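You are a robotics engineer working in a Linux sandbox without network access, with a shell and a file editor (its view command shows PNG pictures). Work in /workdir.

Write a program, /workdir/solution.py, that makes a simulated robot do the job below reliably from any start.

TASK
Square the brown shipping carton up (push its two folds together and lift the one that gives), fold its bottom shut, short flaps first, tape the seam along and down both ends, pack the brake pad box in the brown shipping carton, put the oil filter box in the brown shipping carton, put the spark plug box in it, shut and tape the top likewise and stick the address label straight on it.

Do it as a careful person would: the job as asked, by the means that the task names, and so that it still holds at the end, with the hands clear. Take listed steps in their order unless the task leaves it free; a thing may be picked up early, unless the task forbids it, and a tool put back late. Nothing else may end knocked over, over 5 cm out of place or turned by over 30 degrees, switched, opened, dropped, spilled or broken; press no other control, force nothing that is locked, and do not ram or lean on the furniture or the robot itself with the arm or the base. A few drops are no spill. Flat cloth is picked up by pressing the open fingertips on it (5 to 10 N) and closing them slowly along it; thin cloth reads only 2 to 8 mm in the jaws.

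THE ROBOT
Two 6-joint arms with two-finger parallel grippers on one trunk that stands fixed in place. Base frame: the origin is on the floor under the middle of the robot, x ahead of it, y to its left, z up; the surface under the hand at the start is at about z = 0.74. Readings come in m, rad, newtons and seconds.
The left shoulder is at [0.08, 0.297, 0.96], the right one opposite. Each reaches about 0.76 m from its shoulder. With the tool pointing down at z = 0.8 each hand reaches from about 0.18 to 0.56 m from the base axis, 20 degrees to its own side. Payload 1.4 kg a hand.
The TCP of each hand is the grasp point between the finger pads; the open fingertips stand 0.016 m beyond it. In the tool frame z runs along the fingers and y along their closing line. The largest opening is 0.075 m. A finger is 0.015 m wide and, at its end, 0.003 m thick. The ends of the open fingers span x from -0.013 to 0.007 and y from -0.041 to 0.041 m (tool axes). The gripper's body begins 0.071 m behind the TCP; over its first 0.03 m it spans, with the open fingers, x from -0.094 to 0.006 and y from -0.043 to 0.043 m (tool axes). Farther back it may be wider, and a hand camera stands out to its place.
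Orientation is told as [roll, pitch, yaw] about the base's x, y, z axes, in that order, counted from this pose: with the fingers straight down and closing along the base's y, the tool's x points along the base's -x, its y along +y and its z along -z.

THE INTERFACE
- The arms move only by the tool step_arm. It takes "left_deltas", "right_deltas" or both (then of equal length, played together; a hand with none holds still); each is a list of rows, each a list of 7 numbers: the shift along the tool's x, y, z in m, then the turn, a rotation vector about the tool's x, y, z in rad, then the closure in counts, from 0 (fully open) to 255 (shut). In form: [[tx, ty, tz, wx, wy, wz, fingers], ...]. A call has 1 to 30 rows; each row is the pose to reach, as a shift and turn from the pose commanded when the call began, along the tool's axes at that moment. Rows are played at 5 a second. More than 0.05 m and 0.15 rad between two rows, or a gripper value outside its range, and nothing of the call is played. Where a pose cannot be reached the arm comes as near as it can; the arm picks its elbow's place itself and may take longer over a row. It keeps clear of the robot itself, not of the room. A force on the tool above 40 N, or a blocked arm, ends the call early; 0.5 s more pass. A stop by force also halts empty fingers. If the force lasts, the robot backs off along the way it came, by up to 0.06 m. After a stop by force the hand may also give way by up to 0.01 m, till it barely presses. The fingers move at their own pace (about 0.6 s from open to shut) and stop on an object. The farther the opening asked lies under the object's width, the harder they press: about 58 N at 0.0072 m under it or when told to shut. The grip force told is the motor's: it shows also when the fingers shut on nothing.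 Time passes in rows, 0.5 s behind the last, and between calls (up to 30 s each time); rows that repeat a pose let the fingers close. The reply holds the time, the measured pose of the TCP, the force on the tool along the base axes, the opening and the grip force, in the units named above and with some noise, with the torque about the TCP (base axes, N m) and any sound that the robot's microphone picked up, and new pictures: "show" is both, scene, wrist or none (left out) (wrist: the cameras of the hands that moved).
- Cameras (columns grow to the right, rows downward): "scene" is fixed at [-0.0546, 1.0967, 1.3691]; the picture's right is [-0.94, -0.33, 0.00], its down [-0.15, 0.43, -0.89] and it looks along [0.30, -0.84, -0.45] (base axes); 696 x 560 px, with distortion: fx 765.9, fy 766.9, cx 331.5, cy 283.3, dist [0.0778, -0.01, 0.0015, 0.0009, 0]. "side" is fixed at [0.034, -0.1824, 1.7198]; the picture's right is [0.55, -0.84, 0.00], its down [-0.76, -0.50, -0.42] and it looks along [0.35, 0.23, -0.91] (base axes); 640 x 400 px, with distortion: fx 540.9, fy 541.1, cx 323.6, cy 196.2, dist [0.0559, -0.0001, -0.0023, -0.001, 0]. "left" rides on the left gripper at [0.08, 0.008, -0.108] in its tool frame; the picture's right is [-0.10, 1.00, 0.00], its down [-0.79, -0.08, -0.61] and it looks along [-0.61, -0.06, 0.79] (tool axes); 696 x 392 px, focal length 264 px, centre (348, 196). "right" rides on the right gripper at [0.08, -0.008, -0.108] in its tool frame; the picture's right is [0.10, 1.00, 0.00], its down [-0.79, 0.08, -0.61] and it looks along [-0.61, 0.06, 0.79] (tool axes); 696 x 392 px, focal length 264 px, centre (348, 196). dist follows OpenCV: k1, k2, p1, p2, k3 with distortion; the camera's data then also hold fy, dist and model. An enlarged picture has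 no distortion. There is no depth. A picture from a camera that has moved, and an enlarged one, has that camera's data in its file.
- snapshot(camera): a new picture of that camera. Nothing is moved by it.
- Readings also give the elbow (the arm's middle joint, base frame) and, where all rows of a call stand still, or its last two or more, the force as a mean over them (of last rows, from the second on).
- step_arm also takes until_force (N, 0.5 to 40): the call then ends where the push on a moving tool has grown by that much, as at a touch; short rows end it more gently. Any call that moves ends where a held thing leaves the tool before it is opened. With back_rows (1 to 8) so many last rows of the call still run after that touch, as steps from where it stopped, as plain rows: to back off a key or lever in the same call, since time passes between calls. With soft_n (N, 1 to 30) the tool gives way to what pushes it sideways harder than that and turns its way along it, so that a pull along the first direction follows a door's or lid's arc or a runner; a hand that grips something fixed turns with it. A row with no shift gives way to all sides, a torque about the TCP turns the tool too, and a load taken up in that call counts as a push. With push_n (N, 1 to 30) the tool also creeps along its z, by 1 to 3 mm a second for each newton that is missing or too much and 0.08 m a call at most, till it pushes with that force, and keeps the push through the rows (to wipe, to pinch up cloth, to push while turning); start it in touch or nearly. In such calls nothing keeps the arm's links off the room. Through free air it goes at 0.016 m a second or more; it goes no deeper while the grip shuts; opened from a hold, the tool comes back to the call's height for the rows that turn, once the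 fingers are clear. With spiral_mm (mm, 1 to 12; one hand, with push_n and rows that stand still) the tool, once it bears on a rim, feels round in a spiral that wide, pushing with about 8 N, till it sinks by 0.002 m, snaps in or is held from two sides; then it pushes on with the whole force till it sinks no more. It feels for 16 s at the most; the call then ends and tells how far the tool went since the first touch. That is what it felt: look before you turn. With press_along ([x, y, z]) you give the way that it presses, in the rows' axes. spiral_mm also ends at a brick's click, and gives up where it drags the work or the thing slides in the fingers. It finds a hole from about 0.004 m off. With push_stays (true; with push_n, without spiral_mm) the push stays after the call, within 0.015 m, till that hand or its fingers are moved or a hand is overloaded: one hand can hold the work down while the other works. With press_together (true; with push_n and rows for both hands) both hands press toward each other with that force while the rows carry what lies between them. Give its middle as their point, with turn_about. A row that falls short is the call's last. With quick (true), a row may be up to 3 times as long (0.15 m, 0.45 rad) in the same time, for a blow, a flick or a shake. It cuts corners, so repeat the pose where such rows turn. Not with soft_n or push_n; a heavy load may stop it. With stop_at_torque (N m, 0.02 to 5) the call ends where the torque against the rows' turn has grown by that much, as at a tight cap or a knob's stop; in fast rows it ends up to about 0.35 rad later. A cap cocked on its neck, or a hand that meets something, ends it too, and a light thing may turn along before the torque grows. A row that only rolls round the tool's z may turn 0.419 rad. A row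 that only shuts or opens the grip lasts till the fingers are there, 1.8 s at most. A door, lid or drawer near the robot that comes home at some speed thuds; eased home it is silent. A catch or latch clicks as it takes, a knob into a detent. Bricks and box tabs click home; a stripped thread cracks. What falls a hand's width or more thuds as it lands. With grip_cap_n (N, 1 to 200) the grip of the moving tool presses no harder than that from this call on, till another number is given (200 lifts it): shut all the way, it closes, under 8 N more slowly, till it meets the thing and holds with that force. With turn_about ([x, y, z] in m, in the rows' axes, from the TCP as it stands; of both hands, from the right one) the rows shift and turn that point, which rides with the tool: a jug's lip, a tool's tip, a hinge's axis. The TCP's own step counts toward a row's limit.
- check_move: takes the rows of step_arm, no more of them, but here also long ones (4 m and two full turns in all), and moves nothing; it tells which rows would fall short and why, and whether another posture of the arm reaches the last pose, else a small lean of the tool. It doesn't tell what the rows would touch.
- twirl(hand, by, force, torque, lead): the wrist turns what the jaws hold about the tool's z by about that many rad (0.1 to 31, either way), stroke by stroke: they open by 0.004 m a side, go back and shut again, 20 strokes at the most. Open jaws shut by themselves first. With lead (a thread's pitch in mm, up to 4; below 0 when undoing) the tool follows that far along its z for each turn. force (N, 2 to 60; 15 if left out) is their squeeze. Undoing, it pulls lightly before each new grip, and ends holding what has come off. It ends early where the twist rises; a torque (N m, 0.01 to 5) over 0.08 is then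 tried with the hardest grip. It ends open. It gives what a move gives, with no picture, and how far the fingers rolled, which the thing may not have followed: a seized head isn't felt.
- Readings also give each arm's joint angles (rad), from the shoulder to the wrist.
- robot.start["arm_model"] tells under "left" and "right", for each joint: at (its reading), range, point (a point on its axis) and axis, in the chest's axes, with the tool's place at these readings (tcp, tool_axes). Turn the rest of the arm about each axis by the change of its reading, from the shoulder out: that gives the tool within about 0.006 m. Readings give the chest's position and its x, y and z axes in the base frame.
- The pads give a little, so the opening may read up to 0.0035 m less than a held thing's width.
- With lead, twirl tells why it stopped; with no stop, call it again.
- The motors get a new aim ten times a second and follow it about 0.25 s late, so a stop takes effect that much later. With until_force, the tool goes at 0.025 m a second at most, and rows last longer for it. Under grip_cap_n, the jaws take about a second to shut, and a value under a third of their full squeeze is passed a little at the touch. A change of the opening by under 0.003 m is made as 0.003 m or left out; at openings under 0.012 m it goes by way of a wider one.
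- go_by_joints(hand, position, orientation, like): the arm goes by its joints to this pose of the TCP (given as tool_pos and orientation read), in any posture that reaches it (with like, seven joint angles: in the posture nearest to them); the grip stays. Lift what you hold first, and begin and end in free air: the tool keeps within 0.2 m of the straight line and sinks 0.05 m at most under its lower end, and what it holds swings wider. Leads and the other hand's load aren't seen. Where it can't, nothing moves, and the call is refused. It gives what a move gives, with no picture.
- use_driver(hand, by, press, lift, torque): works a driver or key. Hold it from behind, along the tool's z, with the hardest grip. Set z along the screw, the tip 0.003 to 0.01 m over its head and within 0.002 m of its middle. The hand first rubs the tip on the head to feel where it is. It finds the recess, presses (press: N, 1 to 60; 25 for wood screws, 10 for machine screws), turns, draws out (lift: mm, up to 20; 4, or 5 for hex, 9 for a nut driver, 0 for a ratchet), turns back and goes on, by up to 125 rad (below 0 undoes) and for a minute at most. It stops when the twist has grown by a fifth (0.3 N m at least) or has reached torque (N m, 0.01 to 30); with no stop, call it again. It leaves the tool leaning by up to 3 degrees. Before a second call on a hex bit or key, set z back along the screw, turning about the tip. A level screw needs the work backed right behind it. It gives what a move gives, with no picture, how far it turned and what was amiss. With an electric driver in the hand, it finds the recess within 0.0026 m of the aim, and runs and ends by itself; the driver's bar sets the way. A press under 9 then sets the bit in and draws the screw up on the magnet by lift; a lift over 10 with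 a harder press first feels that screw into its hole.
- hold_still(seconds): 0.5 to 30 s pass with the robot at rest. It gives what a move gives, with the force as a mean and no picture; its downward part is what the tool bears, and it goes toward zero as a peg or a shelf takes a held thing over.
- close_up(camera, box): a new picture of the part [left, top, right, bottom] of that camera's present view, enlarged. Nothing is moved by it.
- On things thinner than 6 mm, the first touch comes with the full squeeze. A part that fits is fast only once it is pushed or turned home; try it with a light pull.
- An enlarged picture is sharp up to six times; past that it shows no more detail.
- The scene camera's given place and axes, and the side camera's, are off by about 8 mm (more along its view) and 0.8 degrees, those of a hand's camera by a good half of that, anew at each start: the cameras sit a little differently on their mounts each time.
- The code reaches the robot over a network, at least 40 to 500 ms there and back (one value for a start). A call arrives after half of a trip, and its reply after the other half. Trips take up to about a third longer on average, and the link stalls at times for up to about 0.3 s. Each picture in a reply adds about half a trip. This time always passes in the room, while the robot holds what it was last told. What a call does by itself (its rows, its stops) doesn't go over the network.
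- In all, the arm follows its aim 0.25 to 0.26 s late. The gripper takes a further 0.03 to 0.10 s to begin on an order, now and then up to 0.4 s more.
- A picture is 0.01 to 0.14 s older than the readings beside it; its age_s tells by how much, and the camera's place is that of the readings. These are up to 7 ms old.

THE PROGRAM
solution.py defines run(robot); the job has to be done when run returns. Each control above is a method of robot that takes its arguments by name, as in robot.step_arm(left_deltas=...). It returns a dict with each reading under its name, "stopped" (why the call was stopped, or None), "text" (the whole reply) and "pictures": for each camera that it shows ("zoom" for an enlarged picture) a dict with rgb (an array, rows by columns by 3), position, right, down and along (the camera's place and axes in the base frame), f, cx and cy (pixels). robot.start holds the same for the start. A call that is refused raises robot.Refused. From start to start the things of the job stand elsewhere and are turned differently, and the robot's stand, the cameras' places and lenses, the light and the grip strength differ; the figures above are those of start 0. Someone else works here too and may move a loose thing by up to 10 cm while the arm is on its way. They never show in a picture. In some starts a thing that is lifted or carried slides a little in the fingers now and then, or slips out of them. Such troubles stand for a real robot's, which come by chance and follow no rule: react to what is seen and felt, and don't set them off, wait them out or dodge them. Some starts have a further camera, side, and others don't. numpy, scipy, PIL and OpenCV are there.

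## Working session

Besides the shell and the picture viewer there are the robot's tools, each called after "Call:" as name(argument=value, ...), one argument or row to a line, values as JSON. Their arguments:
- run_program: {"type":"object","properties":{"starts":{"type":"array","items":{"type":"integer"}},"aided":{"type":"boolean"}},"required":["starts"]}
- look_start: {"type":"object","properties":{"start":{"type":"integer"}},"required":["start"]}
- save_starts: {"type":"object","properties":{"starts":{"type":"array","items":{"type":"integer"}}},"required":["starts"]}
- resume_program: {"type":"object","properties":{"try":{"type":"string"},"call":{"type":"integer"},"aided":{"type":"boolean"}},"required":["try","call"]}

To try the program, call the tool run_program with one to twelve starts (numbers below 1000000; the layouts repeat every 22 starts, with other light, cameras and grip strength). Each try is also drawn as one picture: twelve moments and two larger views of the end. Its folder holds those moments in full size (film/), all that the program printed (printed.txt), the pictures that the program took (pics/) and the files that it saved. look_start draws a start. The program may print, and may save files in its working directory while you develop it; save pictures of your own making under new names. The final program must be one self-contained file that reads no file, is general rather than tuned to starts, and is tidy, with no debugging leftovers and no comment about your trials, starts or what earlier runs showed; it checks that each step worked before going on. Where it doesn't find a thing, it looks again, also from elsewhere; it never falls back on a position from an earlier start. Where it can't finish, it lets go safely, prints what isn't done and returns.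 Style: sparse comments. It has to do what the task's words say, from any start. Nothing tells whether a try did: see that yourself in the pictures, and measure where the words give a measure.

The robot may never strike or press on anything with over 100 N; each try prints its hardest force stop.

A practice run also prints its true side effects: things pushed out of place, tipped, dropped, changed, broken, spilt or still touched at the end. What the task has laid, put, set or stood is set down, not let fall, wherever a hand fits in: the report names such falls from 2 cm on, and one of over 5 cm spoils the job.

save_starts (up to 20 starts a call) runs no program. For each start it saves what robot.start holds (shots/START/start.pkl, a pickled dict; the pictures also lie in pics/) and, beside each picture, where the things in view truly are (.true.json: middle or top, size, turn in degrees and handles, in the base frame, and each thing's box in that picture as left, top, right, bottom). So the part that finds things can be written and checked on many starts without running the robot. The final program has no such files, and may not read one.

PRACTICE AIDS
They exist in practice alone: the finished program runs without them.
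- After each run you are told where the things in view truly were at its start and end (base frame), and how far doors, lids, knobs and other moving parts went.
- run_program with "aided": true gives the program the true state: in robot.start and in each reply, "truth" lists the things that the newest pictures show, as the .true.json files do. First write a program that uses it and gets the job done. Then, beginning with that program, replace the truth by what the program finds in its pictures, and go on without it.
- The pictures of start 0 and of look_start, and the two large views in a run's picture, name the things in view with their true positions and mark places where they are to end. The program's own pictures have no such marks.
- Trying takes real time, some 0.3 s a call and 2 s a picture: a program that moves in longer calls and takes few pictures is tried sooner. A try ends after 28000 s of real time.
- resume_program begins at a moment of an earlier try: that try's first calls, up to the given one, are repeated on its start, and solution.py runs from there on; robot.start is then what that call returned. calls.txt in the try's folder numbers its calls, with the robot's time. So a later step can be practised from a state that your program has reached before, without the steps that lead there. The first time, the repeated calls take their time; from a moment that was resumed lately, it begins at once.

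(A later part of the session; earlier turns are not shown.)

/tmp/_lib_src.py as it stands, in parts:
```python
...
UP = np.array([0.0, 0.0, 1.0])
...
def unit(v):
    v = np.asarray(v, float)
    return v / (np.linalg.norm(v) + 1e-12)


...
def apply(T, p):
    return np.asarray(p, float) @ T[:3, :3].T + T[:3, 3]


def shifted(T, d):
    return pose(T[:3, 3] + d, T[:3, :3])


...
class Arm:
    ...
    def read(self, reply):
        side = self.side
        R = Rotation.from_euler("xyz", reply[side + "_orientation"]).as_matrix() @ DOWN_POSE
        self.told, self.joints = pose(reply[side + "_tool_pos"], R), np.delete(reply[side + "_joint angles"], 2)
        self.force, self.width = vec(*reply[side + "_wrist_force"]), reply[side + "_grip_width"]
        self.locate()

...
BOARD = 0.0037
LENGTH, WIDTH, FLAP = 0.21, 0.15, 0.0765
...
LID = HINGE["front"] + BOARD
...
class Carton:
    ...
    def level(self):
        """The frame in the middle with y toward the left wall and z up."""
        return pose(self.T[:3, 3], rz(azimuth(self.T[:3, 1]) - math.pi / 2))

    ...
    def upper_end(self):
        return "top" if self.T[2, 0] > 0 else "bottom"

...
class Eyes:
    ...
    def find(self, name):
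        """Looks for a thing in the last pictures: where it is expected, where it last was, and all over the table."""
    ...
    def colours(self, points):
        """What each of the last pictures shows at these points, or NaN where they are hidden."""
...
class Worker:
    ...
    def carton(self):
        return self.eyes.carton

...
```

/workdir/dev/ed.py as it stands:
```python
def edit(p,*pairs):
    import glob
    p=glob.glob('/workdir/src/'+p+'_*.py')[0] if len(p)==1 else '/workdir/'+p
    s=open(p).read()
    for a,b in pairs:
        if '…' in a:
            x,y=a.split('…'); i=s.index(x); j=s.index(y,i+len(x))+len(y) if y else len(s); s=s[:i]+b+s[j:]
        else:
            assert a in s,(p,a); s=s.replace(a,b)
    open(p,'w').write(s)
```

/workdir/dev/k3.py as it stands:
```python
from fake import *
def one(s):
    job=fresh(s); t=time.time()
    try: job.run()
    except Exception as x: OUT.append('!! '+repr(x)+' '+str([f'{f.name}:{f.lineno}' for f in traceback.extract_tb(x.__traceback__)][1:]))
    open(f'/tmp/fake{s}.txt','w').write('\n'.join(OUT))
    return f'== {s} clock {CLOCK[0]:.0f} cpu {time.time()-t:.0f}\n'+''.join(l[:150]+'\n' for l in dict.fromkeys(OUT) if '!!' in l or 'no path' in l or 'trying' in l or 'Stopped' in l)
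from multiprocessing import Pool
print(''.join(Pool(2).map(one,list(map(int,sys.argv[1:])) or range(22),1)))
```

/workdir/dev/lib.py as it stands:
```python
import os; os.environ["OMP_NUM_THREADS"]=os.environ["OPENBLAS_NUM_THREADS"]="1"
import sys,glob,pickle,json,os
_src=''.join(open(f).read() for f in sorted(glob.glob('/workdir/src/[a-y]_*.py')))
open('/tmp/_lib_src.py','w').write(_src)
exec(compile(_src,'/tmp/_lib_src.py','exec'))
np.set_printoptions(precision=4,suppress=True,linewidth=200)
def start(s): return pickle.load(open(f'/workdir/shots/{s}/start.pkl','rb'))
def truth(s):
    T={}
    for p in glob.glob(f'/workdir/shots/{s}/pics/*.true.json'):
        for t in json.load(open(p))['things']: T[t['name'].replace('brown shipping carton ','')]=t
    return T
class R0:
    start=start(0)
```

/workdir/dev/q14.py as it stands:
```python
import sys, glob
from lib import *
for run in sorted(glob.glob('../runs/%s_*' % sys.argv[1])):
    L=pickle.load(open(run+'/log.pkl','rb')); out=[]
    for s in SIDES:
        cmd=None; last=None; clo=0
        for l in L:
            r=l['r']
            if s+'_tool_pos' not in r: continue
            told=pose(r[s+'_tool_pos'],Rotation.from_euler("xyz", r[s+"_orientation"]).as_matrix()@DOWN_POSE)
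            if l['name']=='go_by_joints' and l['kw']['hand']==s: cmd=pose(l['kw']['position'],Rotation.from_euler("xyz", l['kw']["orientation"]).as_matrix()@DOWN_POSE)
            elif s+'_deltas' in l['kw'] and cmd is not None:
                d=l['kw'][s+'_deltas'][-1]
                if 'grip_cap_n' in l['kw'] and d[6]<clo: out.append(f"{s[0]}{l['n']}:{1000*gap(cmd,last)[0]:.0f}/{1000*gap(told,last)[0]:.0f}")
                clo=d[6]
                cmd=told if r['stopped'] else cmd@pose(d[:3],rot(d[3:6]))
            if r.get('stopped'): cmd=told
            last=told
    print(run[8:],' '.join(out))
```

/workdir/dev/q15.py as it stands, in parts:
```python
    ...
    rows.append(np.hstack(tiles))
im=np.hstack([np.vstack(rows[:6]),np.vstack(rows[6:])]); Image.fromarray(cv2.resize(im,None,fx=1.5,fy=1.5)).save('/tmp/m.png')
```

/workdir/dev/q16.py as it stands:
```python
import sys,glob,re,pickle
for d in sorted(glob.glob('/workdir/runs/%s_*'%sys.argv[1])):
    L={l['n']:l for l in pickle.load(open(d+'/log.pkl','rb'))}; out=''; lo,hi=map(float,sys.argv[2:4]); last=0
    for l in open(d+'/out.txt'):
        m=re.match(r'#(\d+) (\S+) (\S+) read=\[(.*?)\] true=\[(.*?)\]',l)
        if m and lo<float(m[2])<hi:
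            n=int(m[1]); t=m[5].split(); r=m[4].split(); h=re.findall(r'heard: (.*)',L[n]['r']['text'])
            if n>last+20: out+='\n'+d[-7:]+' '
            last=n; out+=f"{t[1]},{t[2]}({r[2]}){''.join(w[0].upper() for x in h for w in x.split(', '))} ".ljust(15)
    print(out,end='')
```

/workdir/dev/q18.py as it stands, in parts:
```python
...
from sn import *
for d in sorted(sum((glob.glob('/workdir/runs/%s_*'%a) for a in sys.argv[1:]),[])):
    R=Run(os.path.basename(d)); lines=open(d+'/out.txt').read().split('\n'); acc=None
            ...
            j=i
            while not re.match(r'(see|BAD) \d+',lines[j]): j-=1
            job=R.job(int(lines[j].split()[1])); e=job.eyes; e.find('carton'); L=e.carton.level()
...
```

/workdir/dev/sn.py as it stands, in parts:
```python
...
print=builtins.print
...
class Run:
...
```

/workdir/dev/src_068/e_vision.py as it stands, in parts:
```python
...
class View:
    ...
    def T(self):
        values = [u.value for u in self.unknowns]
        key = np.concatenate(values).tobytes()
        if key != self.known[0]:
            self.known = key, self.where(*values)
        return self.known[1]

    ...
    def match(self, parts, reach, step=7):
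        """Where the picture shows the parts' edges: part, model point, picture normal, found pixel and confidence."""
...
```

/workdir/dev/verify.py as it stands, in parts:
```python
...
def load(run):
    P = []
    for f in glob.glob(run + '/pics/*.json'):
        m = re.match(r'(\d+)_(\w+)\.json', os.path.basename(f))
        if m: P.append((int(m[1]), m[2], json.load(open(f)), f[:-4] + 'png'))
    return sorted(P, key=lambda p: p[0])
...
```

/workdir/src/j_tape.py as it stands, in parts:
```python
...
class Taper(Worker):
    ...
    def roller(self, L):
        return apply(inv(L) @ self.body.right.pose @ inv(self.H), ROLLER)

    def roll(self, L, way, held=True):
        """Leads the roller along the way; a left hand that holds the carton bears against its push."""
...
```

```bash
cd /workdir; cp dev/solution_068.py solution.py; python3 dev/q16.py 069 0.11 0.3; echo; grep -H "trying\|STOP\|leant" runs/069_*/out.txt | cut -c6-170; cd dev; python3 q18.py 069; python3 q14.py 069 | cut -c1-170
```

```text
tart102 146,0(-3)      124,-1(-4)     125,-17(-19)R  125,-44(-47)R  129,-42(-44)S  155,-47(-48)   
tart102 137,1(0)       122,2(2)       123,2(1)       127,-49(-48)R  130,-48(-47)S  144,-48(-47)   
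tart104 140,-4(-5)     126,-7(-6)     126,-18(-17)R  126,-50(-48)R  128,-44(-44)S  152,-53(-51)   
tart104 133,1(1)       126,-11(-12)   126,-23(-22)R  127,-53(-52)R  127,-48(-47)SRSRS 142,-49(-48)   
tart107 134,-2(-4)     127,-12(-14)   126,-22(-23)R  126,-51(-52)R  129,-46(-47)S  145,-56(-56)   
tart107 140,1(1)       125,-14(-14)R  126,-24(-23)R  126,-53(-52)R  130,-47(-47)SRSRS 151,-48(-48)   
tart109 143,0(1)       122,2(3)       121,3(2)       126,-48(-48)R  129,-48(-46)S  155,-46(-44)   
tart109 133,-2(-1)     126,-15(-13)   126,-27(-24)R  127,-55(-53)RSR 129,-51(-50)S  144,-50(-48)   
start92 134,-1(-1)     125,1(0)       123,2(2)       121,4(2)       117,8(5)       149,-42(-41)S  
start92 132,3(2)       121,3(1)R      121,3(1)       126,-52(-51)R  128,-49(-48)SRSRS 143,-46(-44)   
start93 136,-3(-4)     126,-8(-8)     125,-18(-18)R  125,-49(-50)R  128,-44(-43)S  147,-55(-53)   
start93 135,-2(-2)     121,3(1)       123,2(0)       127,-48(-48)R  127,-42(-43)S  144,-48(-47)   
start94 133,-1(-4)     126,-15(-19)   125,-23(-25)R  125,-52(-56)R  129,-49(-51)S  149,-54(-56)   
start94 133,0(-2)      126,-8(-9)     126,-22(-22)R  127,-55(-54)RSR 129,-46(-47)SRS 144,-46(-49)   
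start96 128,3(4)       131,-4(-2)     127,-22(-18)   126,-29(-26)R  126,-61(-57)R  126,-53(-51)S  145,-50(-46)   
start96 130,3(1)       125,0(-3)R     126,-3(-5)R    125,-50(-51)R  129,-48(-50)S  145,-48(-48)   
069_start102/out.txt:  STOP 74 stopped in row 2 (left hand): the held thing left the tool; the commanded pose is now the 
069_start102/out.txt:trying to bring the goods to hand: stopped in row 2 (left hand): the held thing left the tool; the commanded pose is now the measured one
069_start104/out.txt:  STOP 59 stopped in row 2 (left hand): the held thing left the tool; the commanded pose is now the 
069_start104/out.txt:trying to bring the goods to hand: stopped in row 2 (left hand): the held thing left the tool; the commanded pose is now the measured one
069_start104/out.txt:trying to square the carton: the fingers have slipped off the fold
069_start92/out.txt:  STOP 144 stopped in row 4 (right hand): the force on the tool passed its limit at 40 N (the reading
069_start92/out.txt:trying to square the carton: stopped in row 4 (right hand): the force on the tool passed its limit at 40 N (the readings are from after the stop)
069_start92/out.txt:  STOP 486 stopped in row 2 (left hand): the held thing left the tool; the commanded pose is now the 
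069_start92/out.txt:trying to pack the spark plug box: stopped in row 2 (left hand): the held thing left the tool; the commanded pose is now the measured one
069_start93/out.txt:trying to square the carton: the fingers have slipped off the fold
069_start93/out.txt:trying to pack the oil filter box: the jaws missed the oil filter box
069_start94/out.txt:  STOP 65 stopped in row 2 (left hand): the held thing left the tool; the commanded pose is now the 
069_start94/out.txt:trying to bring the goods to hand: stopped in row 2 (left hand): the held thing left the tool; the commanded pose is now the measured one
tart102 1 15 16 18 21 19 16 22 22 21 19 19 18 19 16 17 17 22
tart102 1 17 16 16 18 15 16 21 20 19 19 19 18 17  2  4  5  8
tart104 1 13 11 10 24 23 23 22 21 18 21 21 21 20 16 17 17 -0
tart104 1 16 17 17 24 22 20 17 17 17 18 18 17 18 18 19 19 22
tart107 2 -- 14 14 25 24 25 13 16 16 16 17 18 18 19 20 19 22
tart107 1 10  7 10 25 25 22 20 15 16 17 18 18 19 21 21 21 22
tart109 1 17 14 13 19 18 16 21 21 21 20 20 19 19 18 19 20 21
tart109 1 11 10 13 17 17 18 26 21 20 20 19 19 20 20 19 22 22
start92 1 13 12 13 10  8  6 21 22 22 22 21 20 18 22 22 23 23
start92 1 16 16 18 16 16 17 19 12  6  3  4  3  4  5  4  5  7
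start93 1 13 14 14 20 19 20 22 21 22 22 21 20 20 19 22 21 23
start93 1 15 13 15 18 17 16 13  6  3  2  1  1  2  3  5  7 21
start94 2  9  8  7 23 23 23 17 14 19 19 19 19 19 20 15 20 20
start94 1  9  9 12 23 22 18 21 21 21 20 20 18 17 17 17 17 22
start96 1 15 14 12 24 23 23 21 20 20 21 20 20 19 18 18 18 20
start96 1 14 11 13 18 18 16 23 21 20 19 19 19 20 20 21 21 20
069_start102 l104:0/0 l130:0/0 l156:0/0 l522:1/1 l551:0/0 l585:0/0 r45:14/0 r402:1/4 r753:12/1 r794:11/4 r875:4/2
069_start104 l89:0/0 l142:0/1 l183:2/0 l612:2/1 l646:1/0 l678:1/0 r41:14/1 r486:1/0 r847:2/0 r877:14/1 r916:9/1 r1005:5/2
069_start107 l64:0/0 l87:1/0 l110:1/0 l461:0/1 l490:1/0 l518:2/1 r41:1/0 r350:14/1 r676:14/1 r708:14/1 r762:8/1
069_start109 l66:0/1 l90:2/0 l425:0/1 l457:0/0 l491:0/0 r45:11/1 r321:2/0 r650:11/1 r689:13/1 r746:8/1
069_start92 l62:0/0 l88:0/0 l435:0/1 l464:0/0 l518:0/0 r43:11/1 r328:15/1 r676:1/0 r710:1/0 r770:3/1
069_start93 l66:0/0 l95:0/1 l121:0/0 l526:0/1 l544:10/0 l577:0/0 l609:1/0 r42:11/1 r405:2/2 r805:1/1 r846:10/3 r928:10/3
069_start94 l94:0/0 l121:1/0 l151:1/0 l552:0/1 l591:1/0 l625:0/0 r43:15/3 r404:2/1 r798:12/3 r834:14/5 r899:7/2
069_start96 l70:1/0 l96:1/0 l468:0/1 l505:0/0 l533:0/0 r44:15/2 r346:2/1 r704:11/2 r745:13/1 r808:11/2
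```

```bash
cd /workdir/dev; sed -i 's/im=np.hstack(\[np.vstack(rows\[:6\]),np.vstack(rows\[6:\])\])/h=len(rows)\/\/2; im=np.hstack([np.vstack(rows[:h]),np.vstack(rows[h:2*h])])/' q15.py; python3 q15.py 069; cat > /tmp/x.py <<'EOF'
from ed import edit
edit('j', ("(0.128, 0, 42, 0.5, 0), (0.132, -0.008, 42, 0.5, 0)]", "(0.127, 0, 45, 0.5, 0), (0.129, -0.008, 47, 0.5, 0),\n                (0.132, -0.016, 48, 0.5, 0)]"),
("FAR_END = [(0.121, -0.011, 45, -3, 0.5), (0.121, -0.02, 48", "FAR_END = [(0.121, -0.013, 48, -3, 0.5), (0.121, -0.021, 48"),
("""        for k, row in enumerate(self.FAR_EDGE):
            self.roll(L, [row])
            sag = LID + row[1] - self.roller(L)[2]
            if k and self.roller(L)[2] < LID + 0.003:
                break
        self.roll(shifted(L, sag * UP), self.FAR_END)
""", """        for row in self.FAR_EDGE:
            self.roll(L, [row])
            if self.roller(L)[2] < LID - 0.006:
                break
        sag = np.clip(LID + row[1] - self.roller(L)[2], -0.008, 0.015)
        self.roll(shifted(L, sag * UP), self.FAR_END)
"""))
EOF
python3 - < /tmp/x.py;  timeout 500 python3 k3.py 4 5 2>&1 | tail -8; python3 lg.py ../runs/069_start92 140 146 right carton | cut -c1-200
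```

```text
== 4 clock 859 cpu 17
== 5 clock 870 cpu 17

140 step t=204.5 n=2 | r tip=[0.401 0.032 0.881] e=[-4  8  5] F=[-1 -7  6] w=0.0 g=39.9 | brown shi [0.371, 0.196, 0.742] y-79.0 t0  
141 step t=206.9 n=8 | r tip=[0.383 0.121 0.893] e=[-6 13  2] F=[-2 -3  9] w=0.0 g=40.0 | brown shi [0.371, 0.195, 0.743] y-79.0 t1  
142 step t=209.0 n=7 | r tip=[0.383 0.121 0.893] e=[-6 13  2] F=[-3 -4 10] w=0.0 g=40.6 | brown shi [0.371, 0.195, 0.742] y-79.0 t0  
143 step t=211.0 n=6 | r tip=[0.37  0.165 0.876] e=[-10  14  -3] F=[-5 -2  8] w=0.0 g=40.1 | brown shi [0.371, 0.195, 0.742] y-79.0 t0  
144 step t=212.3 n=9 | r tip=[0.365 0.138 0.827] e=[ -5 -63 -12] F=[5 4 1] w=0.0 g=39.6 | brown shi [0.374, 0.172, 0.742] y-82.0 t0  stopped in row 4 (right hand): the force on the tool passed 
145 go_b t=213.3 n=0 | r tip=[0.366 0.137 0.825] e=[ 1 -1 -2] F=[-1  0  0] w=0.0 g=39.9 | brown shi [0.374, 0.172, 0.742] y-82.0 t0  
146 step t=216.2 n=11 | r tip=[0.364 0.135 0.876] e=[-1 -2 -9] F=[ 1 -1 -3] w=0.0 g=39.6 | brown shi [0.369, 0.219, 0.742] y-86.0 t0  
```

View /tmp/m.png

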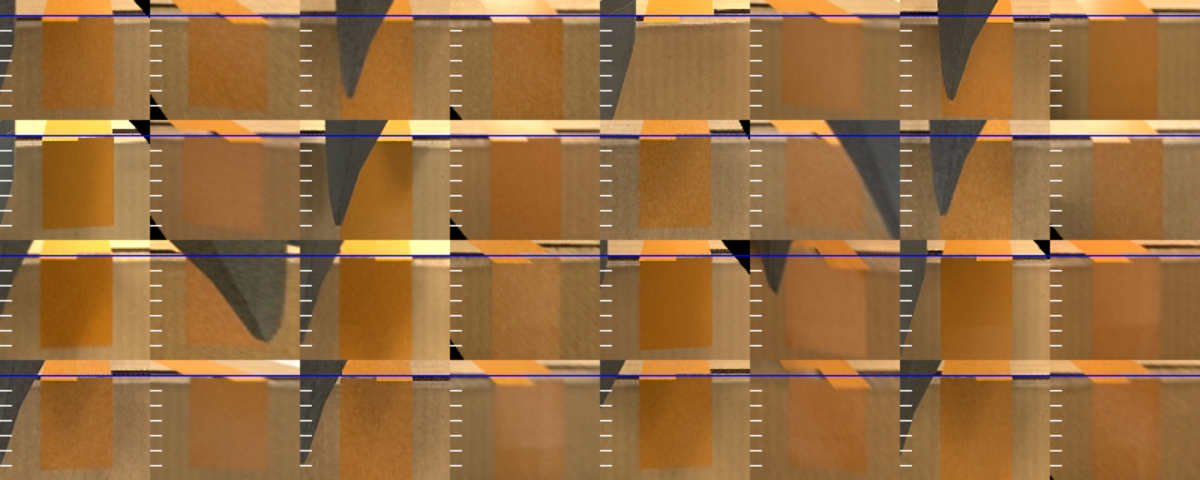

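```bash
cd /workdir/dev; cat > q20.py <<'EOF'
"""Collects the inspection colours of aided runs -> /tmp/insp.pkl"""
from sn import *
D=[]
for d in sorted(sum((glob.glob('/workdir/runs/%s_*'%a) for a in sys.argv[1:]),[])):
    R=Run(os.path.basename(d)); lines=open(d+'/out.txt').read().split('\n')
    for i,l in enumerate(lines):
        if l.startswith('redder'):
            j=i
            while not re.match(r'(see|BAD) \d+',lines[j]): j-=1
            job=R.job(int(lines[j].split()[1])); e=job.eyes; e.find('carton'); L=e.carton.level()
            way = [(sign * (LENGTH / 2 + BOARD), LID - depth) for sign in (-1, 1) for depth in (0.012,0.032,0.052,0.078)] + [(along, LID) for along in np.linspace(-0.098, 0.098, 11)]
            points = apply(L,[[(across, *spot) for across in (-0.012, 0, 0.012, -0.05, -0.042, 0.042, 0.05)] for spot in way])
            normals=np.array([L[:3,:3]@((0,0,1) if s[1]==LID else (0,np.sign(s[0]),0)) for s in way])
            cos=[[unit(v.T[:3,3]-p)@n for p,n in zip(points[:,1],normals)] for v in e.views]
            D.append(dict(run=os.path.basename(d),line=i,cams=[v.cam for v in e.views],colours=e.colours(points),cos=np.array(cos),end=e.carton.upper_end()))
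pickle.dump(D,open('/tmp/insp.pkl','wb'))
EOF
python3 q20.py 069 067 063; cat > /tmp/x.py <<'EOF'
from lib import *
D=pickle.load(open('/tmp/insp.pkl','rb'))
d=[d for d in D if d['run']=='069_start92'][0]
for c,col,cos in zip(d['cams'],d['colours'],d['cos']):
    print(c,cos[4].round(2)); print((100*col[4:8,:,0]).round(), (100*col[4,:,2]).round())
EOF
python3 - < /tmp/x.py; grep redder ../runs/069_start92/out.txt; grep -n "^HUES\|^COLOURS\|def likeness" -A8 ../src/e_vision.py | head -50
```

```text
scene -0.01
[[-- 17.0 9.0 -- -- 4.0 3.0]
 [-- 13.0 8.0 -- -- 3.0 3.0]
 [-- 10.0 7.0 -- -- 3.0 3.0]
 [-- 9.0 6.0 -- -- 3.0 3.0]] [-- -22.0 -70.0 -- -- -51.0 -40.0]
right -0.85
[[-- -- -- -- -- -- --]
 [-- -- -- -- -- -- --]
 [-- -- -- -- -- -- --]
 [-- -- -- -- -- -- --]] [-- -- -- -- -- -- --]
left 0.81
[[17.0 18.0 19.0 -- -- 17.0 17.0]
 [18.0 18.0 18.0 -- -- 18.0 18.0]
 [17.0 18.0 19.0 -- -- 18.0 17.0]
 [18.0 18.0 18.0 -- -- 18.0 18.0]] [-101.0 -99.0 -98.0 -- -- -82.0 -73.0]
redder [14.0 14.0 15.0 10.0 8.0 6.0 21.0 22.0 22.0 22.0 21.0 20.0 18.0 22.0 22.0 23.0 23.0]
redder [16.0 16.0 18.0 16.0 16.0 17.0 19.0 12.0 10.0 9.0 9.0 9.0 9.0 9.0 9.0 10.0 14.0]
7:HUES = {"table": ((0, 0), (0.01, -0.04)), "card": ((0.165, -0.15), (0.03, -0.06)), "tape": ((0.33, -0.56), (0.04, -0.13)),
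8-        "red": ((0.8, 0.08), (0.3, -0.05)), "blue": ((-0.27, 0.66), (0.09, -0.17)), "yellow": ((0.13, -0.9), (0.03, -0.3)),
9-        "floor": ((0.29, -0.3), (0.04, -0.07)), "grey": ((-0.055, 0.175), (0.035, -0.07))}
10-TONES = {"white": ("grey", 1), "dark": ("grey", -1)}
11:COLOURS = [*HUES, *TONES]
12-CELL = 4
13-
14-
15-class Prism:
16-    def __init__(self, outline, low, high, colour):
17-        a = np.asarray(outline, float)
18-        b = np.roll(a, -1, 0)
19-        out = np.array([unit((d[1], -d[0])) for d in b - a])
--
162:    def likeness(values):
163-        """How much each pixel looks like each of the colours."""
164-        blur = 0.035 + 0.03 * np.clip(-values[..., 2] - 0.5, 0, 2)
165-        odds = []
166-        for middle, spread in HUES.values():
167-            off, way, long = values[..., :2] - np.float32(middle), np.float32(unit(spread)), np.linalg.norm(spread)
168-            wide = blur + 0.25 * long
169-            square = (off @ way) ** 2 / (long ** 2 + blur ** 2) + (off @ np.float32([way[1], -way[0]])) ** 2 / wide ** 2
170-            odds.append((1 + square / 6) ** -4)
```

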